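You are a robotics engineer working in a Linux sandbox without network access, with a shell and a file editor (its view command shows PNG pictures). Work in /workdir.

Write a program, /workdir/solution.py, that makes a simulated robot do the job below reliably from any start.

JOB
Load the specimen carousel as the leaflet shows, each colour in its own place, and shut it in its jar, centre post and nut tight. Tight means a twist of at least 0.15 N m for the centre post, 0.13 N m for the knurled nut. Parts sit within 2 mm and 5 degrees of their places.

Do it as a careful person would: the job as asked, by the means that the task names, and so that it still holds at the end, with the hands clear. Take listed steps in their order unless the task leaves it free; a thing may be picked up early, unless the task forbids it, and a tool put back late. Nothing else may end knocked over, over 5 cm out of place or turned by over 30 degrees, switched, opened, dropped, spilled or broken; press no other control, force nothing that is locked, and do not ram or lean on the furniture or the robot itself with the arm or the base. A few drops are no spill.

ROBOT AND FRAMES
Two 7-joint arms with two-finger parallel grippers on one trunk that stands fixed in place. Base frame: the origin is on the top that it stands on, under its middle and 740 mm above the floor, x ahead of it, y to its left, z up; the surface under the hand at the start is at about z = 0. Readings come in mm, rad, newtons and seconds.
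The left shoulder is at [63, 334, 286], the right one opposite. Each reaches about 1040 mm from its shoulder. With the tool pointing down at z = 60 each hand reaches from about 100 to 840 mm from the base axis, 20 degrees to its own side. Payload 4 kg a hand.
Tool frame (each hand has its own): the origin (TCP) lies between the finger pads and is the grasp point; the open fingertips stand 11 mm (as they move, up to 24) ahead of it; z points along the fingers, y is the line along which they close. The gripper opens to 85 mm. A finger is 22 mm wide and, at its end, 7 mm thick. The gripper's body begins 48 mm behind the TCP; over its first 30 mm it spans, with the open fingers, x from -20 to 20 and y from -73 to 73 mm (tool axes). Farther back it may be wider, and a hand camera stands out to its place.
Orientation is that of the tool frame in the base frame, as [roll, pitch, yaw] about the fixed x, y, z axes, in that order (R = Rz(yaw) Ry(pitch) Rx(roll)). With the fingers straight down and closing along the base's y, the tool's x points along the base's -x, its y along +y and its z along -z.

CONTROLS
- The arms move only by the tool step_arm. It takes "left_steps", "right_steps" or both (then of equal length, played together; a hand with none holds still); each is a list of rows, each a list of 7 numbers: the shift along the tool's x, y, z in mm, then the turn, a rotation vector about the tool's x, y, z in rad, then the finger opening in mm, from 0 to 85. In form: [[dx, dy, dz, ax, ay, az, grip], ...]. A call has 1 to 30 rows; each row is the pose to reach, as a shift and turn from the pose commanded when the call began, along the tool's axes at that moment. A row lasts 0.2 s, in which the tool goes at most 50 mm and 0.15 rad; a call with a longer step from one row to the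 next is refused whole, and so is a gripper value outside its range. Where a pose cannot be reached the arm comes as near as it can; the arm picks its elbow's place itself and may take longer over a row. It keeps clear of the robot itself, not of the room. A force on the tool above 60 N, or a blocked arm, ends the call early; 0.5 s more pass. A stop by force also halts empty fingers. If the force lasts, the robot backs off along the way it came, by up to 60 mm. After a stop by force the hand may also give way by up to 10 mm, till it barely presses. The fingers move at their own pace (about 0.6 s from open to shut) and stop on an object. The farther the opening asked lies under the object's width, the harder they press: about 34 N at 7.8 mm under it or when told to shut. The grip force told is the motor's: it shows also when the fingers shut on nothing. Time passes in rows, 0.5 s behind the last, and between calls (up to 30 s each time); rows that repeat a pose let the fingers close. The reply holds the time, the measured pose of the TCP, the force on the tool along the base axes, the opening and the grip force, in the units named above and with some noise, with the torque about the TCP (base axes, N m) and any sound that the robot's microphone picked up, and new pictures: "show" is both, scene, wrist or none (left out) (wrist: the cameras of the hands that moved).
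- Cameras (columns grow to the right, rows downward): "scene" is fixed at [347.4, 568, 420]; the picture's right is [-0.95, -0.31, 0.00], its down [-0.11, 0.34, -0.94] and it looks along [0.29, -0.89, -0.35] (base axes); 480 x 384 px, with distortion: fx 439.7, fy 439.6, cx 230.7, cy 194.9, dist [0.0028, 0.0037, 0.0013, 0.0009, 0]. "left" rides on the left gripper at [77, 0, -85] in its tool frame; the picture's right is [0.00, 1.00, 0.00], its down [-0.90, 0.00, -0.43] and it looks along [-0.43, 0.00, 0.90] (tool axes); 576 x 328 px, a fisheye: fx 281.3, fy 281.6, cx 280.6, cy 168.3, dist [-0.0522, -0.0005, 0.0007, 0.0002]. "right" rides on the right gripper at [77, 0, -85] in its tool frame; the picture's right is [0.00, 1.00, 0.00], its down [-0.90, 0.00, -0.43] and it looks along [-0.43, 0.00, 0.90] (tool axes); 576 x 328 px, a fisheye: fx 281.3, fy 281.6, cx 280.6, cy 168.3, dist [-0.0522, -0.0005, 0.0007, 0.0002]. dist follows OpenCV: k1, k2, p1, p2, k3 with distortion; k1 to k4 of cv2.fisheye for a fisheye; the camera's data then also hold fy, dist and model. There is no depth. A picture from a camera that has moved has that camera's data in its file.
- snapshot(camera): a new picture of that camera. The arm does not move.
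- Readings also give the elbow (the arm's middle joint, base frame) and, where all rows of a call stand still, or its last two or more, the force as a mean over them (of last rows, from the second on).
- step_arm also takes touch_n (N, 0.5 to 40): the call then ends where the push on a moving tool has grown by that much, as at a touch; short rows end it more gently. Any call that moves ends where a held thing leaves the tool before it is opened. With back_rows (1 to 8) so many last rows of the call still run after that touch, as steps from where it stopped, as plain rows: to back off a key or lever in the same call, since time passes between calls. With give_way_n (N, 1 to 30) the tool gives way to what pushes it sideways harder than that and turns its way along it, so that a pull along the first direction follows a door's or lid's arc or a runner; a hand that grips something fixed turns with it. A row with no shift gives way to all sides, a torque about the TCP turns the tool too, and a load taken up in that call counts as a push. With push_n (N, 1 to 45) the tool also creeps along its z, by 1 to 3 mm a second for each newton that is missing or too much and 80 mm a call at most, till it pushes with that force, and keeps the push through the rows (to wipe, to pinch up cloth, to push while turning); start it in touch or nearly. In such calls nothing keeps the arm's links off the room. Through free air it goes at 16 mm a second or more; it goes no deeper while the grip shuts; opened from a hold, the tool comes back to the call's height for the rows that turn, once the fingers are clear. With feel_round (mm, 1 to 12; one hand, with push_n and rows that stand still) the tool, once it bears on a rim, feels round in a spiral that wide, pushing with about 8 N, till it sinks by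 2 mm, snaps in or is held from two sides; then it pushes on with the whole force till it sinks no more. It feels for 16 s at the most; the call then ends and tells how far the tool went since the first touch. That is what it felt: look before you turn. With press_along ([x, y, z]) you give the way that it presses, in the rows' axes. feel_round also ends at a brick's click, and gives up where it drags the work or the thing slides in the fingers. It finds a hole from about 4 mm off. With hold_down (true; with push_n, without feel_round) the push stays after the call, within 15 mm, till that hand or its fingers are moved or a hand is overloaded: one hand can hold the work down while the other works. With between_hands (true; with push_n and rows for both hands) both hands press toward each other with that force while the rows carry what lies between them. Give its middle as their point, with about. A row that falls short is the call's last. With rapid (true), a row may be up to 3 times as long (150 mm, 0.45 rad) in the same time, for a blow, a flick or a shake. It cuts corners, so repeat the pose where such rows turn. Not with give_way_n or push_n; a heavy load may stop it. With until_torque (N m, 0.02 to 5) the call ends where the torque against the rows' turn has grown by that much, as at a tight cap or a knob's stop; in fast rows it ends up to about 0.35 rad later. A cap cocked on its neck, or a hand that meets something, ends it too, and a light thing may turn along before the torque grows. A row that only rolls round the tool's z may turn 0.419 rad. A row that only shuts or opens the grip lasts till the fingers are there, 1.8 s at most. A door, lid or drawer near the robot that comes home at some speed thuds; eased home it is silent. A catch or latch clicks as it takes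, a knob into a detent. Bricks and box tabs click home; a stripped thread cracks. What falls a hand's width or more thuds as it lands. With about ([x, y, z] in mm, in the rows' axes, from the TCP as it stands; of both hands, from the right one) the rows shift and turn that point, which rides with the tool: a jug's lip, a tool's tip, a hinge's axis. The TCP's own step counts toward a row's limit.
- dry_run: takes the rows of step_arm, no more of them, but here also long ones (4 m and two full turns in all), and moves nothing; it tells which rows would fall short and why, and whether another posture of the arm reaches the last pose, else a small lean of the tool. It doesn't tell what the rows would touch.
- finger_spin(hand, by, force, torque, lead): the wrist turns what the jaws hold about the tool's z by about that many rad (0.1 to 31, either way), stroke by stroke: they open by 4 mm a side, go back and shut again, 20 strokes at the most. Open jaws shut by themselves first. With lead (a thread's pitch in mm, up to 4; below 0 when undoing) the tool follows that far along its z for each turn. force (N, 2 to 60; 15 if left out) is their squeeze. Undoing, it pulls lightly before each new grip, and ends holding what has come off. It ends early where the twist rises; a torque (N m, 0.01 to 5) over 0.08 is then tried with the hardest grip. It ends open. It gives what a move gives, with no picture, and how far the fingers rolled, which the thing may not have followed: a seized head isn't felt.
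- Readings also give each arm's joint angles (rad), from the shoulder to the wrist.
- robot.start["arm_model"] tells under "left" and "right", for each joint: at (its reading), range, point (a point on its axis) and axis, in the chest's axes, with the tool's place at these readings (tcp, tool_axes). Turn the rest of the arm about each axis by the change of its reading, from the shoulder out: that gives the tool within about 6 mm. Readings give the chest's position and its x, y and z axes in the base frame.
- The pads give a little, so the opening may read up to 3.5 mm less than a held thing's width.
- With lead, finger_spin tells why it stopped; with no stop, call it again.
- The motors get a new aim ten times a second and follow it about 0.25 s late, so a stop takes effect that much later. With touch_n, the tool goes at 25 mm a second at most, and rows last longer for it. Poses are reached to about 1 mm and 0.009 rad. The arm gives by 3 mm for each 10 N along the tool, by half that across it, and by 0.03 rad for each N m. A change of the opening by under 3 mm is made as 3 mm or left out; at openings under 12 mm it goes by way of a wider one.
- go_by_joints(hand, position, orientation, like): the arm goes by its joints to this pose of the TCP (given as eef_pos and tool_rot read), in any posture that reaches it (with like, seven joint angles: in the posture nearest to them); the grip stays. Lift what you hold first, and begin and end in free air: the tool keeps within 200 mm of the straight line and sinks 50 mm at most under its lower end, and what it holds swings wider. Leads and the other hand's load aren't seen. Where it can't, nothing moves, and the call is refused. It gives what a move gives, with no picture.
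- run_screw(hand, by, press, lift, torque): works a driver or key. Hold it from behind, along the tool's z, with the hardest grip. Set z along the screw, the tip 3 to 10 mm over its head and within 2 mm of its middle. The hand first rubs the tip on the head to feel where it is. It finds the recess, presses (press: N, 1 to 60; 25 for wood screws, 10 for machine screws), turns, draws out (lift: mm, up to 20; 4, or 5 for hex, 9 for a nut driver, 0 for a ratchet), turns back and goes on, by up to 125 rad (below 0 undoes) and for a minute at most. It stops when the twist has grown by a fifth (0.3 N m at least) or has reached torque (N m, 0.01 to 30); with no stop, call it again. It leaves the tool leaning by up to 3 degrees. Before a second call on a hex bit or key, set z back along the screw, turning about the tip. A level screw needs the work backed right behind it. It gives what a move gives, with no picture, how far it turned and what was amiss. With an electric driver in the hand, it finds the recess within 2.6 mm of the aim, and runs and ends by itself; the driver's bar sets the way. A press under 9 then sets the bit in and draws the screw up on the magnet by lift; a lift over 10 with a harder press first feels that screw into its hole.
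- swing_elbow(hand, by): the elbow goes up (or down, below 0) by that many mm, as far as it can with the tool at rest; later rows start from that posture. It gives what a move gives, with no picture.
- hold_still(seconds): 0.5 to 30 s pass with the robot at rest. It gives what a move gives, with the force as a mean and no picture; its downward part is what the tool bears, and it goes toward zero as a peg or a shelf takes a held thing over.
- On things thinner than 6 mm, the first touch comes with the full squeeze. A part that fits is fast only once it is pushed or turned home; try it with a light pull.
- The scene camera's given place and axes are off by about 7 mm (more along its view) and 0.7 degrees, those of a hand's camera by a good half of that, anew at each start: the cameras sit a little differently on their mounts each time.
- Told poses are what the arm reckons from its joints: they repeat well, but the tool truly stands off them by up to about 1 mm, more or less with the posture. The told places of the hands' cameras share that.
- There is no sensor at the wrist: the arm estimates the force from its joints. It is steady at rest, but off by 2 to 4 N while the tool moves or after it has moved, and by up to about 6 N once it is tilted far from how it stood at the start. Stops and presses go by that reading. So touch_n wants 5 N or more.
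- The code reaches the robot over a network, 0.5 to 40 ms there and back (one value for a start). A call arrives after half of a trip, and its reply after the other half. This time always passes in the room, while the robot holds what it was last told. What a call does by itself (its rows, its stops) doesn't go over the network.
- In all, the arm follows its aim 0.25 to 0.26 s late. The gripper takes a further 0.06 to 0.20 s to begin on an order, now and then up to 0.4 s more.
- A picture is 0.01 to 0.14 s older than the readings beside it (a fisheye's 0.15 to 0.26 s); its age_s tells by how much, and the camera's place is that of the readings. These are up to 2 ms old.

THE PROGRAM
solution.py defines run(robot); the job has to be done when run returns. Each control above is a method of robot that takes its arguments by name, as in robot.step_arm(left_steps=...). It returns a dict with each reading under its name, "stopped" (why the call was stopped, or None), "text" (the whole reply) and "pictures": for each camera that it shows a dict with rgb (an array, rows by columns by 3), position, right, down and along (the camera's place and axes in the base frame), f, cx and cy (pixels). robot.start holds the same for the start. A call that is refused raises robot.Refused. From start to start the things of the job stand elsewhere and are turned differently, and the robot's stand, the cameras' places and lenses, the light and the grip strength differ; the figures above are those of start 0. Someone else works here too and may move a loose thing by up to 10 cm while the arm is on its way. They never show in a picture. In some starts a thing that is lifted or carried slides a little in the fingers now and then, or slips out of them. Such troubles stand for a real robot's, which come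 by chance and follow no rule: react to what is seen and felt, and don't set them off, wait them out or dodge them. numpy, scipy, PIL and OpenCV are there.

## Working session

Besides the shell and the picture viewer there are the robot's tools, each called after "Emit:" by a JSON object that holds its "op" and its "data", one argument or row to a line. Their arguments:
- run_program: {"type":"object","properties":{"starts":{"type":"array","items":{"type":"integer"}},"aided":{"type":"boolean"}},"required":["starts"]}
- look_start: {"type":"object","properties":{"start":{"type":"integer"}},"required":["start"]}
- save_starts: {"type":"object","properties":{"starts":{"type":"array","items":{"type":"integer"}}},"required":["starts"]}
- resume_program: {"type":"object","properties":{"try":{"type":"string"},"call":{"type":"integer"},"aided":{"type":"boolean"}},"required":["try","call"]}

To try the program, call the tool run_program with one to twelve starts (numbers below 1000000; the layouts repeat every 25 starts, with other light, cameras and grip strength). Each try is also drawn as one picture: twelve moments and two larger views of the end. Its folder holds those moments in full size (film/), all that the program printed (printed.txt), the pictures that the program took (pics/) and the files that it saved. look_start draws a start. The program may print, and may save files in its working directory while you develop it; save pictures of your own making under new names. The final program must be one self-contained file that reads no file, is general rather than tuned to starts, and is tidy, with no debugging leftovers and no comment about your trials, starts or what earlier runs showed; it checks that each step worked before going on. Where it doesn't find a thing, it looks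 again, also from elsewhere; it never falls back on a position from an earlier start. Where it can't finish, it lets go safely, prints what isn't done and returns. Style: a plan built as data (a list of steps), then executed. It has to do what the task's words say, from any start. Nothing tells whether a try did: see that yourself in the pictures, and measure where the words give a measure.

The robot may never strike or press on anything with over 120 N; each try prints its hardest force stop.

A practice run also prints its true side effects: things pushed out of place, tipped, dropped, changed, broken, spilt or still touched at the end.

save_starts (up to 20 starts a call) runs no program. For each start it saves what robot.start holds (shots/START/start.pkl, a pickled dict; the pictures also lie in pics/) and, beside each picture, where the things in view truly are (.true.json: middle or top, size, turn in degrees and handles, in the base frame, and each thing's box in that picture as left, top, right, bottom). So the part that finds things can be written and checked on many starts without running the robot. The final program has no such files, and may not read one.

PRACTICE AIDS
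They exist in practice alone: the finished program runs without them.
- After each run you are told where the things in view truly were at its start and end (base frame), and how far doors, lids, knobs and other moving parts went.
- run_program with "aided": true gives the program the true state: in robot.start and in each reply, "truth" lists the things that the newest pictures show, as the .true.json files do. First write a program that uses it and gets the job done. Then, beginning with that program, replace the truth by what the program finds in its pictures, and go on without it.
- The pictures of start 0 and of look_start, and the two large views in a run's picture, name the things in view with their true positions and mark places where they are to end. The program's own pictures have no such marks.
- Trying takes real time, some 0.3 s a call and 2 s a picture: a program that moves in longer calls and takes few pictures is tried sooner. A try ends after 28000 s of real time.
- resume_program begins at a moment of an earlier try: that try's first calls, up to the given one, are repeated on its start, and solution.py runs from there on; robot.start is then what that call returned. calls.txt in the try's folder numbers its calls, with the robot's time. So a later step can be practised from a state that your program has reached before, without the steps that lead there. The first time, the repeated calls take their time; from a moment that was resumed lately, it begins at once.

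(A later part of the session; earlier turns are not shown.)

Emit:
{"op": "run_program", "data": {
  "starts": [524,525,526,527,528,529,530,531,532,533,534,535]
}}

```text
start 524: the program ran to its end; ended at 1087 s after 289 calls; force stops 0; side effects: none; picture: runs/020_start524/film.png
truly, at the start (base frame, mm): jar base middle [561.0, -356.0, 28.0], turned 128.0 degrees; carousel plate middle [305.0, -151.0, 12.0], turned 131.0 degrees; small mount middle [801.0, -404.0, 10.0], turned 133.0 degrees; grounding collar middle [904.0, -541.0, 5.0], turned 117.0 degrees; small mount middle [780.0, -249.0, 10.0], turned 150.0 degrees; grounding collar middle [754.0, -300.0, 5.0], turned 114.0 degrees; small mount middle [907.0, -400.0, 10.0], turned 116.0 degrees; grounding collar middle [858.0, -368.0, 5.0], turned 122.0 degrees; pin stub middle [473.0, -72.0, 13.0], turned 132.0 degrees; pin stub middle [509.0, -40.0, 13.0], turned 132.0 degrees; pin stub middle [409.0, -1.0, 13.0], turned 132.0 degrees; pin stub middle [445.0, 31.0, 13.0], turned 132.0 degrees; pin stub middle [573.0, -112.0, 13.0], turned 132.0 degrees; pin stub middle [506.0, -108.0, 13.0], turned 132.0 degrees; pin stub middle [477.0, -5.0, 13.0], turned 132.0 degrees; pin stub middle [441.0, -37.0, 13.0], turned 132.0 degrees
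truly, at the end (base frame, mm): jar base middle [561.0, -356.0, 28.0], turned 128.0 degrees; carousel plate middle [560.0, -356.0, 32.0], turned 128.0 degrees; small mount middle [533.0, -377.0, 33.0], turned 123.0 degrees; grounding collar middle [593.0, -368.0, 39.0], turned 61.0 degrees; small mount middle [592.0, -368.0, 33.0], turned 140.0 degrees; grounding collar middle [533.0, -377.0, 39.0], turned 126.0 degrees; small mount middle [556.0, -322.0, 33.0], turned 73.0 degrees; grounding collar middle [556.0, -322.0, 39.0], turned 66.0 degrees; pin stub middle [508.0, -397.0, 31.0], turned 131.0 degrees; pin stub middle [494.0, -358.0, 31.0], turned 95.0 degrees; pin stub middle [506.0, -319.0, 31.0], turned 89.0 degrees; pin stub middle [537.0, -294.0, 31.0], turned 30.0 degrees; pin stub middle [579.0, -293.0, 31.0], turned 132.0 degrees; pin stub middle [612.0, -316.0, 31.0], turned 74.0 degrees; pin stub middle [626.0, -354.0, 31.0], turned 91.0 degrees; pin stub middle [615.0, -392.0, 31.0], turned 15.0 degrees
put the pink stub in its place: the pink stub slipped out of the fingers
put the purple stub in its place: the purple stub slipped out of the fingers
put the lid in its place: the lid slipped out of the fingers
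The carousel is loaded and shut in its jar.

start 525: the program ran to its end; ended at 770 s after 194 calls; force stops 0; side effects: none; picture: runs/020_start525/film.png
truly, at the start (base frame, mm): jar base middle [568.0, -354.0, 28.0], turned 134.0 degrees; carousel plate middle [386.0, -203.0, 12.0], turned 161.0 degrees; small mount middle [842.0, -364.0, 10.0], turned 117.0 degrees; grounding collar middle [925.0, -427.0, 5.0], turned 114.0 degrees; small mount middle [790.0, -346.0, 10.0], turned 113.0 degrees; grounding collar middle [763.0, -292.0, 5.0], turned 127.0 degrees; small mount middle [874.0, -402.0, 10.0], turned 117.0 degrees; grounding collar middle [859.0, -309.0, 5.0], turned 135.0 degrees; pin stub middle [496.0, -55.0, 13.0], turned 147.0 degrees; pin stub middle [522.0, -15.0, 13.0], turned 147.0 degrees; pin stub middle [416.0, -3.0, 13.0], turned 147.0 degrees; pin stub middle [442.0, 37.0, 13.0], turned 147.0 degrees; pin stub middle [603.0, -68.0, 13.0], turned 147.0 degrees; pin stub middle [536.0, -82.0, 13.0], turned 147.0 degrees; pin stub middle [482.0, 11.0, 13.0], turned 147.0 degrees; pin stub middle [456.0, -29.0, 13.0], turned 147.0 degrees
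truly, at the end (base frame, mm): jar base middle [568.0, -354.0, 28.0], turned 134.0 degrees; carousel plate middle [569.0, -354.0, 32.0], turned 134.0 degrees; small mount middle [544.0, -377.0, 33.0], turned 135.0 degrees; grounding collar middle [601.0, -363.0, 39.0], turned 117.0 degrees; small mount middle [602.0, -363.0, 33.0], turned 110.0 degrees; grounding collar middle [561.0, -320.0, 39.0], turned 75.0 degrees; small mount middle [561.0, -320.0, 33.0], turned 74.0 degrees; grounding collar middle [544.0, -377.0, 39.0], turned 149.0 degrees; pin stub middle [521.0, -399.0, 31.0], turned 146.0 degrees; pin stub middle [503.0, -363.0, 31.0], turned 108.0 degrees; pin stub middle [511.0, -322.0, 31.0], turned 105.0 degrees; pin stub middle [540.0, -294.0, 31.0], turned 67.0 degrees; pin stub middle [581.0, -289.0, 31.0], turned 156.0 degrees; pin stub middle [617.0, -308.0, 31.0], turned 132.0 degrees; pin stub middle [634.0, -344.0, 31.0], turned 106.0 degrees; pin stub middle [627.0, -385.0, 31.0], turned 74.0 degrees
The carousel is loaded and shut in its jar.

start 526: the program ran to its end; ended at 829 s after 224 calls; force stops 0; side effects: none; picture: runs/020_start526/film.png
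truly, at the start (base frame, mm): jar base middle [541.0, -339.0, 28.0], turned 142.0 degrees; carousel plate middle [329.0, -142.0, 12.0], turned 168.0 degrees; small mount middle [781.0, -422.0, 10.0], turned 140.0 degrees; grounding collar middle [921.0, -480.0, 5.0], turned 122.0 degrees; small mount middle [745.0, -372.0, 10.0], turned 121.0 degrees; grounding collar middle [856.0, -366.0, 5.0], turned 137.0 degrees; small mount middle [882.0, -515.0, 10.0], turned 108.0 degrees; grounding collar middle [832.0, -288.0, 5.0], turned 141.0 degrees; pin stub middle [487.0, -33.0, 13.0], turned 141.0 degrees; pin stub middle [517.0, 5.0, 13.0], turned 141.0 degrees; pin stub middle [412.0, 27.0, 13.0], turned 141.0 degrees; pin stub middle [442.0, 65.0, 13.0], turned 141.0 degrees; pin stub middle [592.0, -56.0, 13.0], turned 141.0 degrees; pin stub middle [524.0, -63.0, 13.0], turned 141.0 degrees; pin stub middle [479.0, 35.0, 13.0], turned 141.0 degrees; pin stub middle [449.0, -3.0, 13.0], turned 141.0 degrees
truly, at the end (base frame, mm): jar base middle [541.0, -340.0, 28.0], turned 142.0 degrees; carousel plate middle [541.0, -340.0, 32.0], turned 143.0 degrees; small mount middle [520.0, -367.0, 33.0], turned 153.0 degrees; grounding collar middle [575.0, -344.0, 39.0], turned 71.0 degrees; small mount middle [575.0, -344.0, 33.0], turned 124.0 degrees; grounding collar middle [527.0, -308.0, 39.0], turned 99.0 degrees; small mount middle [528.0, -308.0, 33.0], turned 114.0 degrees; grounding collar middle [520.0, -367.0, 39.0], turned 163.0 degrees; pin stub middle [501.0, -392.0, 31.0], turned 149.0 degrees; pin stub middle [477.0, -358.0, 31.0], turned 98.0 degrees; pin stub middle [478.0, -318.0, 31.0], turned 98.0 degrees; pin stub middle [503.0,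 -285.0, 31.0], turned 61.0 degrees; pin stub middle [543.0, -274.0, 31.0], turned 151.0 degrees; pin stub middle [581.0, -288.0, 31.0], turned 106.0 degrees; pin stub middle [604.0, -321.0, 31.0], turned 111.0 degrees; pin stub middle [603.0, -362.0, 31.0], turned 77.0 degrees
put the black mount's collar in its place: the black mount's collar slipped out of the fingers
The carousel is loaded and shut in its jar.

start 527: the program ran to its end; ended at 786 s after 196 calls; force stops 0; side effects: none; picture: runs/020_start527/film.png
truly, at the start (base frame, mm): jar base middle [557.0, -357.0, 28.0], turned 145.0 degrees; carousel plate middle [321.0, -126.0, 12.0], turned 146.0 degrees; small mount middle [828.0, -425.0, 10.0], turned 123.0 degrees; grounding collar middle [895.0, -505.0, 5.0], turned 119.0 degrees; small mount middle [783.0, -398.0, 10.0], turned 113.0 degrees; grounding collar middle [750.0, -318.0, 5.0], turned 131.0 degrees; small mount middle [927.0, -389.0, 10.0], turned 119.0 degrees; grounding collar middle [755.0, -229.0, 5.0], turned 112.0 degrees; pin stub middle [485.0, -68.0, 13.0], turned 132.0 degrees; pin stub middle [521.0, -36.0, 13.0], turned 132.0 degrees; pin stub middle [421.0, 3.0, 13.0], turned 132.0 degrees; pin stub middle [456.0, 35.0, 13.0], turned 132.0 degrees; pin stub middle [585.0, -107.0, 13.0], turned 132.0 degrees; pin stub middle [517.0, -104.0, 13.0], turned 132.0 degrees; pin stub middle [488.0, 0.0, 13.0], turned 132.0 degrees; pin stub middle [453.0, -32.0, 13.0], turned 132.0 degrees
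truly, at the end (base frame, mm): jar base middle [557.0, -357.0, 28.0], turned 145.0 degrees; carousel plate middle [557.0, -357.0, 32.0], turned 145.0 degrees; small mount middle [538.0, -385.0, 33.0], turned 154.0 degrees; grounding collar middle [591.0, -360.0, 39.0], turned 146.0 degrees; small mount middle [591.0, -360.0, 33.0], turned 6.0 degrees; grounding collar middle [538.0, -385.0, 39.0], turned 153.0 degrees; small mount middle [543.0, -327.0, 33.0], turned 24.0 degrees; grounding collar middle [543.0, -326.0, 39.0], turned 64.0 degrees; pin stub middle [519.0, -412.0, 31.0], turned 151.0 degrees; pin stub middle [494.0, -379.0, 31.0], turned 93.0 degrees; pin stub middle [494.0, -338.0, 31.0], turned 88.0 degrees; pin stub middle [517.0, -304.0, 31.0], turned 62.0 degrees; pin stub middle [556.0, -292.0, 31.0], turned 153.0 degrees; pin stub middle [595.0, -303.0, 31.0], turned 109.0 degrees; pin stub middle [620.0, -336.0, 31.0], turned 115.0 degrees; pin stub middle [620.0, -377.0, 31.0], turned 70.0 degrees
The carousel is loaded and shut in its jar.

start 528: the program ran to its end; ended at 785 s after 195 calls; force stops 0; side effects: none; picture: runs/020_start528/film.png
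truly, at the start (base frame, mm): jar base middle [556.0, -336.0, 28.0], turned 135.0 degrees; carousel plate middle [320.0, -126.0, 12.0], turned 162.0 degrees; small mount middle [661.0, -442.0, 10.0], turned 143.0 degrees; grounding collar middle [921.0, -432.0, 5.0], turned 141.0 degrees; small mount middle [807.0, -410.0, 10.0], turned 125.0 degrees; grounding collar middle [871.0, -391.0, 5.0], turned 147.0 degrees; small mount middle [863.0, -480.0, 10.0], turned 127.0 degrees; grounding collar middle [751.0, -257.0, 5.0], turned 101.0 degrees; pin stub middle [478.0, -62.0, 13.0], turned 132.0 degrees; pin stub middle [514.0, -30.0, 13.0], turned 132.0 degrees; pin stub middle [414.0, 9.0, 13.0], turned 132.0 degrees; pin stub middle [450.0, 41.0, 13.0], turned 132.0 degrees; pin stub middle [578.0, -101.0, 13.0], turned 132.0 degrees; pin stub middle [510.0, -98.0, 13.0], turned 132.0 degrees; pin stub middle [482.0, 6.0, 13.0], turned 132.0 degrees; pin stub middle [446.0, -26.0, 13.0], turned 132.0 degrees
truly, at the end (base frame, mm): jar base middle [556.0, -336.0, 28.0], turned 135.0 degrees; carousel plate middle [556.0, -335.0, 32.0], turned 135.0 degrees; small mount middle [532.0, -360.0, 33.0], turned -171.0 degrees; grounding collar middle [532.0, -360.0, 39.0], turned 105.0 degrees; small mount middle [589.0, -344.0, 33.0], turned 100.0 degrees; grounding collar middle [547.0, -302.0, 39.0], turned 106.0 degrees; small mount middle [547.0, -302.0, 33.0], turned 22.0 degrees; grounding collar middle [589.0, -344.0, 39.0], turned 94.0 degrees; pin stub middle [509.0, -382.0, 31.0], turned 133.0 degrees; pin stub middle [491.0, -346.0, 31.0], turned 97.0 degrees; pin stub middle [497.0, -305.0, 31.0], turned 92.0 degrees; pin stub middle [526.0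, -277.0, 31.0], turned 55.0 degrees; pin stub middle [567.0, -270.0, 31.0], turned 134.0 degrees; pin stub middle [602.0, -289.0, 31.0], turned 119.0 degrees; pin stub middle [621.0, -325.0, 31.0], turned 95.0 degrees; pin stub middle [615.0, -365.0, 31.0], turned 60.0 degrees
The carousel is loaded and shut in its jar.

start 529: the program ran to its end; ended at 760 s after 196 calls; force stops 0; side effects: none; picture: runs/020_start529/film.png
truly, at the start (base frame, mm): jar base middle [539.0, -368.0, 28.0], turned 133.0 degrees; carousel plate middle [316.0, -127.0, 12.0], turned 166.0 degrees; small mount middle [691.0, -411.0, 10.0], turned 112.0 degrees; grounding collar middle [934.0, -490.0, 5.0], turned 144.0 degrees; small mount middle [773.0, -391.0, 10.0], turned 121.0 degrees; grounding collar middle [773.0, -286.0, 5.0], turned 151.0 degrees; small mount middle [907.0, -411.0, 10.0], turned 122.0 degrees; grounding collar middle [846.0, -322.0, 5.0], turned 131.0 degrees; pin stub middle [482.0, -72.0, 13.0], turned 129.0 degrees; pin stub middle [519.0, -42.0, 13.0], turned 129.0 degrees; pin stub middle [422.0, 3.0, 13.0], turned 129.0 degrees; pin stub middle [459.0, 33.0, 13.0], turned 129.0 degrees; pin stub middle [579.0, -117.0, 13.0], turned 129.0 degrees; pin stub middle [511.0, -109.0, 13.0], turned 129.0 degrees; pin stub middle [489.0, -4.0, 13.0], turned 129.0 degrees; pin stub middle [452.0, -34.0, 13.0], turned 129.0 degrees
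truly, at the end (base frame, mm): jar base middle [539.0, -368.0, 28.0], turned 133.0 degrees; carousel plate middle [539.0, -368.0, 32.0], turned 133.0 degrees; small mount middle [515.0, -391.0, 33.0], turned 132.0 degrees; grounding collar middle [515.0, -391.0, 39.0], turned -173.0 degrees; small mount middle [572.0, -378.0, 33.0], turned 122.0 degrees; grounding collar middle [532.0, -335.0, 39.0], turned 97.0 degrees; small mount middle [532.0, -335.0, 33.0], turned 77.0 degrees; grounding collar middle [572.0, -377.0, 39.0], turned 127.0 degrees; pin stub middle [490.0, -413.0, 31.0], turned 137.0 degrees; pin stub middle [474.0, -376.0, 31.0], turned 91.0 degrees; pin stub middle [481.0, -336.0, 31.0], turned 85.0 degrees; pin stub middle [512.0, -308.0, 31.0], turned 49.0 degrees; pin stub middle [552.0, -303.0, 31.0], turned 140.0 degrees; pin stub middle [588.0, -323.0, 31.0], turned 113.0 degrees; pin stub middle [604.0, -360.0, 31.0], turned 88.0 degrees; pin stub middle [597.0, -399.0, 31.0], turned 63.0 degrees
The carousel is loaded and shut in its jar.

start 530: the program ran to its end; ended at 818 s after 211 calls; force stops 0; side effects: none; picture: runs/020_start530/film.png
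truly, at the start (base frame, mm): jar base middle [580.0, -325.0, 28.0], turned 136.0 degrees; carousel plate middle [409.0, -132.0, 12.0], turned 140.0 degrees; small mount middle [793.0, -416.0, 10.0], turned 146.0 degrees; grounding collar middle [1001.0, -434.0, 5.0], turned 102.0 degrees; small mount middle [744.0, -376.0, 10.0], turned 120.0 degrees; grounding collar middle [867.0, -271.0, 5.0], turned 134.0 degrees; small mount middle [933.0, -456.0, 10.0], turned 169.0 degrees; grounding collar middle [919.0, -342.0, 5.0], turned 108.0 degrees; pin stub middle [518.0, -65.0, 13.0], turned 134.0 degrees; pin stub middle [553.0, -32.0, 13.0], turned 134.0 degrees; pin stub middle [452.0, 4.0, 13.0], turned 134.0 degrees; pin stub middle [487.0, 38.0, 13.0], turned 134.0 degrees; pin stub middle [619.0, -102.0, 13.0], turned 134.0 degrees; pin stub middle [551.0, -100.0, 13.0], turned 134.0 degrees; pin stub middle [520.0, 3.0, 13.0], turned 134.0 degrees; pin stub middle [485.0, -30.0, 13.0], turned 134.0 degrees
truly, at the end (base frame, mm): jar base middle [580.0, -325.0, 28.0], turned 136.0 degrees; carousel plate middle [580.0, -325.0, 32.0], turned 136.0 degrees; small mount middle [556.0, -349.0, 33.0], turned 169.0 degrees; grounding collar middle [572.0, -293.0, 39.0], turned 33.0 degrees; small mount middle [614.0, -334.0, 33.0], turned 124.0 degrees; grounding collar middle [614.0, -334.0, 39.0], turned 130.0 degrees; small mount middle [572.0, -293.0, 33.0], turned 111.0 degrees; grounding collar middle [556.0, -349.0, 39.0], turned 126.0 degrees; pin stub middle [534.0, -373.0, 31.0], turned 139.0 degrees; pin stub middle [516.0, -336.0, 31.0], turned 101.0 degrees; pin stub middle [522.0, -296.0, 31.0], turned 97.0 degrees; pin stub middle [550.0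, -267.0, 31.0], turned 50.0 degrees; pin stub middle [590.0, -260.0, 31.0], turned 149.0 degrees; pin stub middle [627.0, -278.0, 31.0], turned 123.0 degrees; pin stub middle [646.0, -314.0, 31.0], turned 99.0 degrees; pin stub middle [640.0, -355.0, 31.0], turned 76.0 degrees
The carousel is loaded and shut in its jar.

start 531: the program ran to its end; ended at 754 s after 192 calls; force stops 0; side effects: none; picture: runs/020_start531/film.png
truly, at the start (base frame, mm): jar base middle [518.0, -334.0, 28.0], turned 130.0 degrees; carousel plate middle [364.0, -151.0, 12.0], turned 147.0 degrees; small mount middle [814.0, -474.0, 10.0], turned 128.0 degrees; grounding collar middle [914.0, -390.0, 5.0], turned 126.0 degrees; small mount middle [709.0, -405.0, 10.0], turned 155.0 degrees; grounding collar middle [874.0, -337.0, 5.0], turned 143.0 degrees; small mount middle [881.0, -456.0, 10.0], turned 134.0 degrees; grounding collar middle [743.0, -269.0, 5.0], turned 117.0 degrees; pin stub middle [468.0, -52.0, 13.0], turned 142.0 degrees; pin stub middle [497.0, -14.0, 13.0], turned 142.0 degrees; pin stub middle [392.0, 7.0, 13.0], turned 142.0 degrees; pin stub middle [422.0, 45.0, 13.0], turned 142.0 degrees; pin stub middle [573.0, -73.0, 13.0], turned 142.0 degrees; pin stub middle [505.0, -82.0, 13.0], turned 142.0 degrees; pin stub middle [459.0, 15.0, 13.0], turned 142.0 degrees; pin stub middle [430.0, -22.0, 13.0], turned 142.0 degrees
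truly, at the end (base frame, mm): jar base middle [518.0, -334.0, 28.0], turned 130.0 degrees; carousel plate middle [519.0, -334.0, 32.0], turned 130.0 degrees; small mount middle [493.0, -356.0, 33.0], turned -145.0 degrees; grounding collar middle [551.0, -346.0, 39.0], turned 130.0 degrees; small mount middle [551.0, -346.0, 33.0], turned 160.0 degrees; grounding collar middle [493.0, -356.0, 39.0], turned 160.0 degrees; small mount middle [513.0, -300.0, 33.0], turned 86.0 degrees; grounding collar middle [512.0, -300.0, 39.0], turned 55.0 degrees; pin stub middle [468.0, -376.0, 31.0], turned 142.0 degrees; pin stub middle [453.0, -338.0, 31.0], turned 105.0 degrees; pin stub middle [463.0, -299.0, 31.0], turned 101.0 degrees; pin stub middle [494.0, -273.0, 31.0], turned 54.0 degrees; pin stub middle [535.0, -270.0, 31.0], turned 143.0 degrees; pin stub middle [570.0, -292.0, 31.0], turned 117.0 degrees; pin stub middle [584.0, -329.0, 31.0], turned 101.0 degrees; pin stub middle [575.0, -369.0, 31.0], turned 68.0 degrees
The carousel is loaded and shut in its jar.

start 532: the program ran to its end; ended at 805 s after 211 calls; force stops 0; side effects: none; picture: runs/020_start532/film.png
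truly, at the start (base frame, mm): jar base middle [520.0, -320.0, 28.0], turned 147.0 degrees; carousel plate middle [357.0, -152.0, 12.0], turned 154.0 degrees; small mount middle [844.0, -312.0, 10.0], turned 99.0 degrees; grounding collar middle [932.0, -480.0, 5.0], turned 118.0 degrees; small mount middle [763.0, -298.0, 10.0], turned 152.0 degrees; grounding collar middle [906.0, -414.0, 5.0], turned 143.0 degrees; small mount middle [857.0, -449.0, 10.0], turned 125.0 degrees; grounding collar middle [867.0, -363.0, 5.0], turned 148.0 degrees; pin stub middle [507.0, -44.0, 13.0], turned 140.0 degrees; pin stub middle [538.0, -8.0, 13.0], turned 140.0 degrees; pin stub middle [434.0, 18.0, 13.0], turned 140.0 degrees; pin stub middle [465.0, 54.0, 13.0], turned 140.0 degrees; pin stub middle [611.0, -70.0, 13.0], turned 140.0 degrees; pin stub middle [543.0, -76.0, 13.0], turned 140.0 degrees; pin stub middle [501.0, 23.0, 13.0], turned 140.0 degrees; pin stub middle [470.0, -13.0, 13.0], turned 140.0 degrees
truly, at the end (base frame, mm): jar base middle [520.0, -319.0, 28.0], turned 147.0 degrees; carousel plate middle [521.0, -319.0, 32.0], turned 147.0 degrees; small mount middle [502.0, -348.0, 33.0], turned 126.0 degrees; grounding collar middle [502.0, -348.0, 39.0], turned 135.0 degrees; small mount middle [555.0, -321.0, 33.0], turned 150.0 degrees; grounding collar middle [555.0, -321.0, 39.0], turned 120.0 degrees; small mount middle [505.0, -289.0, 33.0], turned 98.0 degrees; grounding collar middle [505.0, -288.0, 39.0], turned 116.0 degrees; pin stub middle [485.0, -375.0, 31.0], turned 147.0 degrees; pin stub middle [459.0, -343.0, 31.0], turned 101.0 degrees; pin stub middle [457.0, -302.0, 31.0], turned 101.0 degrees; pin stub middle [479.0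, -268.0, 31.0], turned 69.0 degrees; pin stub middle [517.0, -254.0, 31.0], turned 171.0 degrees; pin stub middle [556.0, -264.0, 31.0], turned 120.0 degrees; pin stub middle [582.0, -296.0, 31.0], turned 115.0 degrees; pin stub middle [584.0, -336.0, 31.0], turned 81.0 degrees
The carousel is loaded and shut in its jar.

start 533: the program ran to its end; ended at 769 s after 201 calls; force stops 0; side effects: none; picture: runs/020_start533/film.png
truly, at the start (base frame, mm): jar base middle [549.0, -375.0, 28.0], turned 132.0 degrees; carousel plate middle [307.0, -136.0, 12.0], turned 144.0 degrees; small mount middle [825.0, -416.0, 10.0], turned 121.0 degrees; grounding collar middle [903.0, -408.0, 5.0], turned 131.0 degrees; small mount middle [691.0, -309.0, 10.0], turned 164.0 degrees; grounding collar middle [865.0, -357.0, 5.0], turned 143.0 degrees; small mount middle [855.0, -452.0, 10.0], turned 148.0 degrees; grounding collar middle [776.0, -238.0, 5.0], turned 114.0 degrees; pin stub middle [459.0, -64.0, 13.0], turned 123.0 degrees; pin stub middle [499.0, -37.0, 13.0], turned 123.0 degrees; pin stub middle [406.0, 17.0, 13.0], turned 123.0 degrees; pin stub middle [446.0, 43.0, 13.0], turned 123.0 degrees; pin stub middle [552.0, -117.0, 13.0], turned 123.0 degrees; pin stub middle [485.0, -104.0, 13.0], turned 123.0 degrees; pin stub middle [473.0, 3.0, 13.0], turned 123.0 degrees; pin stub middle [433.0, -23.0, 13.0], turned 123.0 degrees
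truly, at the end (base frame, mm): jar base middle [549.0, -375.0, 28.0], turned 132.0 degrees; carousel plate middle [549.0, -374.0, 32.0], turned 132.0 degrees; small mount middle [524.0, -397.0, 33.0], turned 100.0 degrees; grounding collar middle [582.0, -385.0, 39.0], turned 130.0 degrees; small mount middle [582.0, -385.0, 33.0], turned 157.0 degrees; grounding collar middle [525.0, -398.0, 39.0], turned 156.0 degrees; small mount middle [542.0, -341.0, 33.0], turned 176.0 degrees; grounding collar middle [542.0, -341.0, 39.0], turned 55.0 degrees; pin stub middle [500.0, -419.0, 31.0], turned 118.0 degrees; pin stub middle [484.0, -381.0, 31.0], turned 83.0 degrees; pin stub middle [492.0, -342.0, 31.0], turned 77.0 degrees; pin stub middle [522.0, -314.0, 31.0], turned 41.0 degrees; pin stub middle [563.0, -310.0, 31.0], turned 132.0 degrees; pin stub middle [598.0, -330.0, 31.0], turned 106.0 degrees; pin stub middle [615.0, -368.0, 31.0], turned 80.0 degrees; pin stub middle [606.0, -407.0, 31.0], turned 51.0 degrees
The carousel is loaded and shut in its jar.

start 534: the program ran to its end; ended at 806 s after 205 calls; force stops 0; side effects: none; picture: runs/020_start534/film.png
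truly, at the start (base frame, mm): jar base middle [538.0, -330.0, 28.0], turned 140.0 degrees; carousel plate middle [364.0, -158.0, 12.0], turned 162.0 degrees; small mount middle [766.0, -290.0, 10.0], turned 162.0 degrees; grounding collar middle [923.0, -427.0, 5.0], turned 133.0 degrees; small mount middle [812.0, -345.0, 10.0], turned 130.0 degrees; grounding collar middle [901.0, -361.0, 5.0], turned 137.0 degrees; small mount middle [847.0, -390.0, 10.0], turned 159.0 degrees; grounding collar middle [696.0, -370.0, 5.0], turned 114.0 degrees; pin stub middle [504.0, -75.0, 13.0], turned 131.0 degrees; pin stub middle [540.0, -44.0, 13.0], turned 131.0 degrees; pin stub middle [441.0, -3.0, 13.0], turned 131.0 degrees; pin stub middle [477.0, 29.0, 13.0], turned 131.0 degrees; pin stub middle [603.0, -116.0, 13.0], turned 131.0 degrees; pin stub middle [535.0, -111.0, 13.0], turned 131.0 degrees; pin stub middle [508.0, -7.0, 13.0], turned 131.0 degrees; pin stub middle [472.0, -39.0, 13.0], turned 131.0 degrees
truly, at the end (base frame, mm): jar base middle [538.0, -330.0, 28.0], turned 140.0 degrees; carousel plate middle [537.0, -330.0, 32.0], turned 140.0 degrees; small mount middle [516.0, -356.0, 33.0], turned -174.0 degrees; grounding collar middle [571.0, -336.0, 39.0], turned 138.0 degrees; small mount middle [571.0, -336.0, 33.0], turned 130.0 degrees; grounding collar middle [516.0, -357.0, 39.0], turned 165.0 degrees; small mount middle [526.0, -298.0, 33.0], turned 118.0 degrees; grounding collar middle [526.0, -298.0, 39.0], turned 72.0 degrees; pin stub middle [495.0, -381.0, 31.0], turned 145.0 degrees; pin stub middle [474.0, -346.0, 31.0], turned 98.0 degrees; pin stub middle [477.0, -305.0, 31.0], turned 94.0 degrees; pin stub middle [502.0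, -274.0, 31.0], turned 57.0 degrees; pin stub middle [542.0, -264.0, 31.0], turned 147.0 degrees; pin stub middle [580.0, -280.0, 31.0], turned 101.0 degrees; pin stub middle [602.0, -314.0, 31.0], turned 107.0 degrees; pin stub middle [599.0, -355.0, 31.0], turned 74.0 degrees
The carousel is loaded and shut in its jar.

start 535: the program ran to its end; ended at 820 s after 213 calls; force stops 0; side effects: none; picture: runs/020_start535/film.png
truly, at the start (base frame, mm): jar base middle [590.0, -345.0, 28.0], turned 130.0 degrees; carousel plate middle [311.0, -128.0, 12.0], turned 160.0 degrees; small mount middle [796.0, -422.0, 10.0], turned 135.0 degrees; grounding collar middle [920.0, -422.0, 5.0], turned 132.0 degrees; small mount middle [738.0, -389.0, 10.0], turned 170.0 degrees; grounding collar middle [868.0, -350.0, 5.0], turned 131.0 degrees; small mount middle [833.0, -467.0, 10.0], turned 153.0 degrees; grounding collar middle [800.0, -294.0, 5.0], turned 170.0 degrees; pin stub middle [508.0, -94.0, 13.0], turned 137.0 degrees; pin stub middle [541.0, -59.0, 13.0], turned 137.0 degrees; pin stub middle [438.0, -29.0, 13.0], turned 137.0 degrees; pin stub middle [470.0, 6.0, 13.0], turned 137.0 degrees; pin stub middle [612.0, -123.0, 13.0], turned 137.0 degrees; pin stub middle [544.0, -126.0, 13.0], turned 137.0 degrees; pin stub middle [506.0, -26.0, 13.0], turned 137.0 degrees; pin stub middle [473.0, -61.0, 13.0], turned 137.0 degrees
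truly, at the end (base frame, mm): jar base middle [589.0, -345.0, 28.0], turned 130.0 degrees; carousel plate middle [589.0, -346.0, 32.0], turned 130.0 degrees; small mount middle [563.0, -368.0, 33.0], turned 163.0 degrees; grounding collar middle [582.0, -312.0, 39.0], turned 89.0 degrees; small mount middle [621.0, -357.0, 33.0], turned 172.0 degrees; grounding collar middle [563.0, -368.0, 39.0], turned 149.0 degrees; small mount middle [582.0, -312.0, 33.0], turned 96.0 degrees; grounding collar middle [622.0, -357.0, 39.0], turned 164.0 degrees; pin stub middle [539.0, -388.0, 31.0], turned 140.0 degrees; pin stub middle [523.0, -350.0, 31.0], turned 105.0 degrees; pin stub middle [533.0, -311.0, 31.0], turned 102.0 degrees; pin stub middle [564.0, -284.0, 31.0], turned 53.0 degrees; pin stub middle [605.0, -282.0, 31.0], turned 142.0 degrees; pin stub middle [640.0, -303.0, 31.0], turned 127.0 degrees; pin stub middle [654.0, -341.0, 31.0], turned 101.0 degrees; pin stub middle [645.0, -381.0, 31.0], turned 66.0 degrees
put the plate in its place: the plate didn't go in
put the plate in its place: the plate didn't go in
The carousel is loaded and shut in its jar.
```

```bash
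cd /workdir && cat ends.py && ls runs/020_start524 && ls runs/020_start524/film && python3 ends.py 020
```

```text
import cv2,glob,sys,numpy as np
from tlib import *
ims=[]
for d in sorted(glob.glob('runs/%s_*'%sys.argv[1])):
    F=sorted(glob.glob(d+'/pics/*_right.png'),key=lambda f:int(f.split('/')[-1].split('_')[0])); j=pic(F[-1]); cam=Camera(j,toolof(j)); v=View(cam,j['rgb'],toolof(j),40)
    c=v.project(np.array([[*toolof(j)[:2,3],40.]]))[0]; h=85
    im=cv2.warpAffine(j['rgb'][...,::-1].copy(),np.float32([[1,0,h-c[0]],[0,1,h-c[1]]]),(2*h,2*h)); im=cv2.resize(im,None,fx=2,fy=2,interpolation=cv2.INTER_CUBIC)
    cv2.putText(im,d.split('start')[1],(4,16),0,.6,(255,0,255),2); ims.append(im)
sheet(ims,4)
calls.txt
film
film.png
pics
printed.txt
solution.py
00_0s.png
01_33s.png
02_69s.png
03_152s.png
04_256s.png
05_325s.png
06_384s.png
07_481s.png
08_606s.png
09_751s.png
10_884s.png
11_1087s.png
```

```bash
cd /workdir && sed -n 1,45p runs/020_start535/calls.txt | cut -c1-260
```

```text
1 3.4 s step_arm
2 4.7 s step_arm
3 10.5 s go_by_joints
4 11.4 s step_arm
5 13.3 s step_arm
6 16.0 s step_arm
7 18.1 s step_arm
8 22.8 s step_arm
9 26.1 s step_arm
10 29.4 s step_arm
11 52.9 s step_arm
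12 55.7 s step_arm
13 57.6 s step_arm
14 64.0 s step_arm
15 65.8 s step_arm
16 68.5 s step_arm
17 70.7 s step_arm
18 73.1 s step_arm
19 74.2 s step_arm
20 79.8 s step_arm
21 84.9 s step_arm
22 87.0 s step_arm
23 87.7 s step_arm
24 104.6 s step_arm
25 105.3 s step_arm
26 106.2 s step_arm
27 108.1 s step_arm
28 113.5 s step_arm
29 115.6 s step_arm
30 116.3 s step_arm
31 123.5 s step_arm
32 124.6 s step_arm
33 126.5 s step_arm
34 132.5 s step_arm
35 133.9 s step_arm
36 135.2 s step_arm
37 137.4 s step_arm
38 139.8 s step_arm
39 140.7 s step_arm
40 144.2 s step_arm
41 147.0 s step_arm
42 208.4 s finger_spin
43 271.8 s finger_spin
44 273.0 s step_arm
45 274.3 s step_arm
```

View /workdir/v/m1.png

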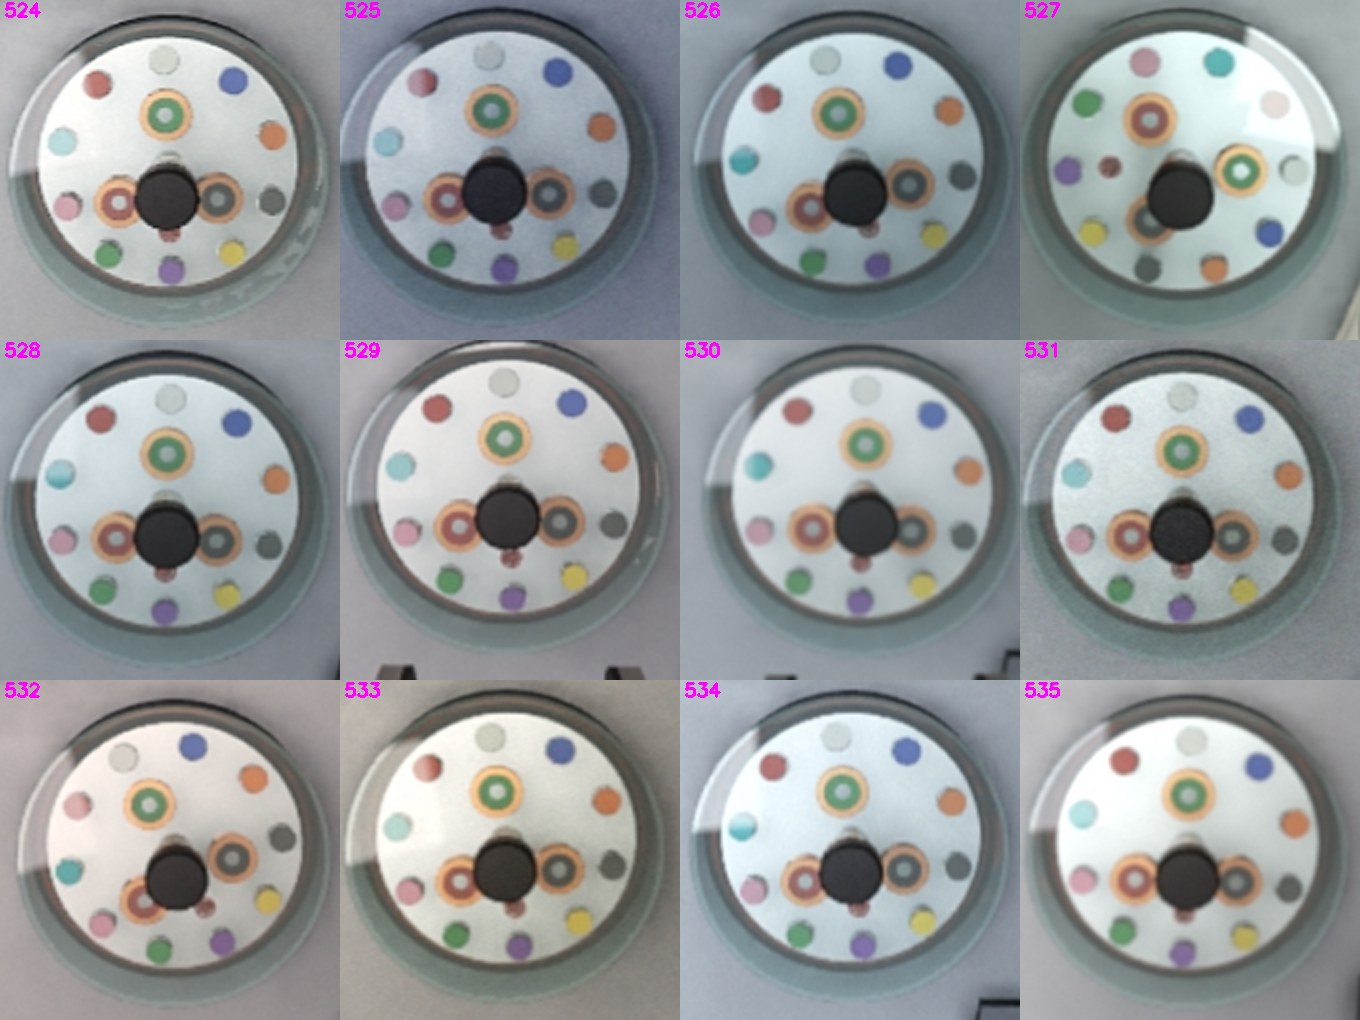

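View /workdir/runs/020_start524/film.png

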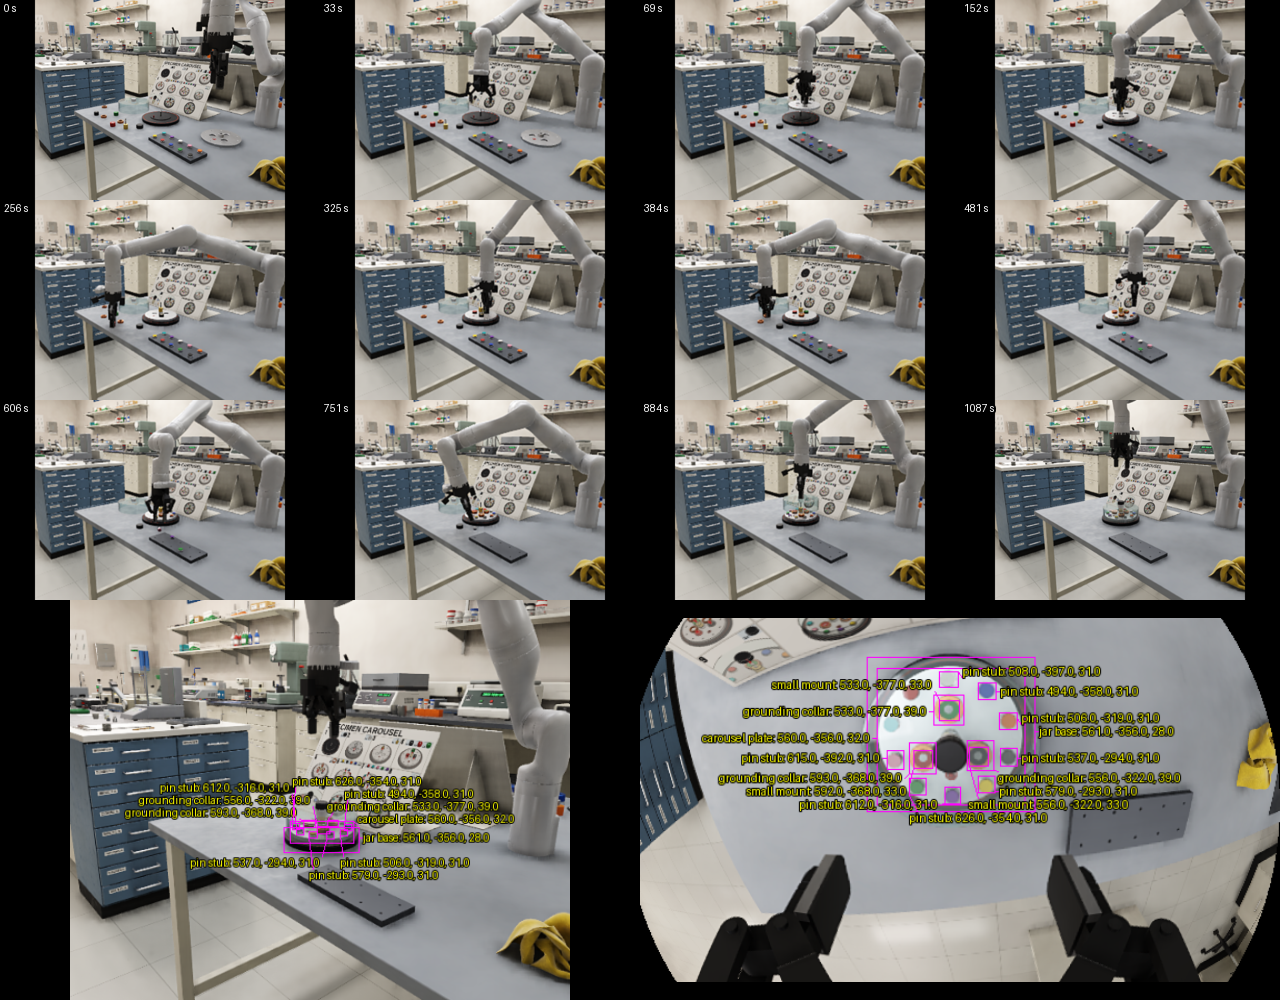

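```bash
cd /workdir && diff <(cat src_019/b_see.py) <(cat src/b_see.py); ls runs/020_start535/pics | head -30 | tr '\n' ' '; cat tlib.py
```

```text
224,225c224,225
< def key_bearing(views, centre, mark):
<     """The bearing about centre at which the red mark, given as points about its own middle, shows best."""
---
> def red_bearing(views, centre, marks):
>     """The turn about centre under which the marks, which are points on red things, lie best on the pictures' red."""
226a227
>     points = centre + marks @ turn(-bearings[:, None] * UP)
229c230
<         pixels = view.project(centre + polar(KEY_CIRCLE, bearings)[:, None] + mark)
---
>         pixels = view.project(points)
233c234
<     red = total / (count + 0.1 * len(mark))
---
>     red = total / (count + 0.1 * len(marks))
236c237
<     return np.angle(excess @ np.exp(1j * bearings)), red.max() - np.median(red)
---
>     return np.angle(excess @ np.exp(1j * bearings))
239,241c240,243
< def key_pin_bearing(views, centre):
<     mark = np.concatenate([circle(2.2, height)[0] for height in np.linspace(PLATE_SEAT + 1, KEY_PIN_TOP, 5)])
<     return key_bearing(views, centre, mark)
---
> def key_pin_bearing(views, centre, red_faces=()):
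>     """The bearing of the base's key pin, which also shows through the plate. Red parts on the plate count with it."""
>     pin = [circle(2.2, height)[0] + (KEY_CIRCLE, 0, 0) for height in np.linspace(PLATE_SEAT + 1, KEY_PIN_TOP, 5)]
>     return red_bearing(views, centre, np.concatenate([*pin, *red_faces]))
245c247
<     return key_bearing(views, centre, circle(KEY_RING, SHAPES["plate"].drums[0][2])[0])
---
>     return red_bearing(views, centre, circle(KEY_RING, SHAPES["plate"].drums[0][2])[0] + (KEY_CIRCLE, 0, 0))
000_left.json 000_left.png 000_right.json 000_right.png 000_scene.json 000_scene.png 005_right.json 005_right.png 006_right.json 006_right.png 007_right.json 007_right.png 009_right.json 009_right.png 010_right.json 010_right.png 012_right.json 012_right.png 013_right.json 013_right.png 015_right.json 015_right.png 017_right.json 017_right.png 018_right.json 018_right.png 019_right.json 019_right.png 021_right.json 021_right.png import glob,json,pickle,sys,time,cv2,numpy as np
np.set_printoptions(precision=2,suppress=True,linewidth=200)
for f in sorted(glob.glob('/workdir/src/[a-y]_*.py')): exec(compile(open(f).read(),f,'exec'))
from mont import mont
def log(*a): print(*a)
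NOM=pose_of([77,0,-85],np.array([[0,1,0],[-0.9026,0,-0.4305],[-0.4305,0,0.9026]]).T)
def pic(png):
    j=json.load(open(png[:-4]+'.json')); j['rgb']=cv2.imread(png)[...,::-1].copy(); return j
def toolof(j):
    return pose_of(j['position'],Rotation.from_matrix(np.column_stack([j[n] for n in('right','down','along')])).as_matrix())@np.linalg.inv(NOM)
def loadrun(d,openings):
    J=[pic(f) for f in sorted(glob.glob(d+'/pics/*_right.png'))[1:]]
    cam=Camera(J[0],toolof(J[0])); return cam,[View(cam,j['rgb'],toolof(j),w) for j,w in zip(J,openings)]
def truth(s):
    T={}
    for c in ['scene','left','right']:
        for t in json.load(open(f'/workdir/shots/{s%25}/pics/000_{c}.true.json'))['things']: T[tuple(t['centre'])]=t
    return list(T.values())
def draw(view,items,scale=3,box=None,mask=False,gain=1):
    im=np.clip(view.image[...,::-1]*140*gain,0,255).astype(np.uint8)
    if mask: im[cv2.morphologyEx(view.clear,cv2.MORPH_GRADIENT,np.ones((2,2)))>0]=(0,255,0)
    P=[view.project(moved(p,outline_from(view,s,p)[0])) for s,p in items]
    if box is None: x0=y0=0
    else:
        c=P[0].mean(0) if box[0] is None else box[:2]; h=box[2]; x0,y0=int(c[0]-h),int(c[1]-h)
        im=cv2.warpAffine(im,np.float32([[1,0,-x0],[0,1,-y0]]),(2*h,2*h))
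    im=cv2.resize(im,None,fx=scale,fy=scale,interpolation=cv2.INTER_CUBIC)
    for p in P:
        for u,v in p: cv2.circle(im,(int((u-x0+.5)*scale),int((v-y0+.5)*scale)),1 if scale>4 else 0,(255,0,255) if scale<5 else (255,255,0),-1)
    return im
def dataset(s):
    cam,V=loadrun(f'runs/009_start{s}',[85]*3+[44]*3+[85]*6+[30])
    b,sc=find_seal(V[:2],(560,-350),200); cam.grey=bench_colour(V[:2],b)
    for v in V: v.__dict__.pop('image',None)
    m0=cam.mount; b,ok=calibrate(V[:2]+V[6:9],b)
    for v in V: v.__dict__.pop('clear',None)
    return cam,V,b,sc,ok,np.linalg.inv(m0)@cam.mount
class Run:
    def __init__(s,d):
        s.d=d if '/' in d else '/workdir/runs/'+d; s.meta=pickle.load(open(s.d+'/meta.pkl','rb')); s.j0=pic(s.d+'/pics/000_right.png')
        import re; s.pics=[int(n) for n in re.findall(r"#(\d+) [^\n]*'show'",open(s.d+'/log.txt').read())]
        F=sorted(glob.glob(s.d+'/pics/*_right.png'),key=lambda f:int(f.split('/')[-1].split('_')[0]))[1:]; s.file=dict(zip(s.pics,F)); s.pics=[n for n in s.pics if n in s.meta]
    def view(s,n):
        m=s.meta[n]; last=s.meta[max(s.meta)]; cam=Camera(s.j0,toolof(s.j0)); cam.mount,cam.grey=last['mount'],last['grey']
        return View(cam,cv2.imread(s.file[n])[...,::-1].copy(),pose_of(m['pos'],Rotation.from_euler('xyz',m['rot']).as_matrix()),m['width'])
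    def held(s,n):
        m=s.meta[n]; return (SHAPES[m['parts'][m['held']][0]],s.view(n).tool@m['hold']) if m['held'] else None
    def show(s,n,scale=1,box=None,over=True):
        h=s.held(n); im=draw(s.view(n),[h] if h and over else [],scale,box); cv2.putText(im,s.d[-3:]+' #%d'%n,(4,14),0,.5,(255,0,255),1); return im
def sheet(ims,cols,out='v/m1.png'):
    ims=ims+[0*ims[0]]*(-len(ims)%cols); cv2.imwrite('/workdir/'+out,np.vstack([np.hstack(ims[i:i+cols]) for i in range(0,len(ims),cols)]))
```

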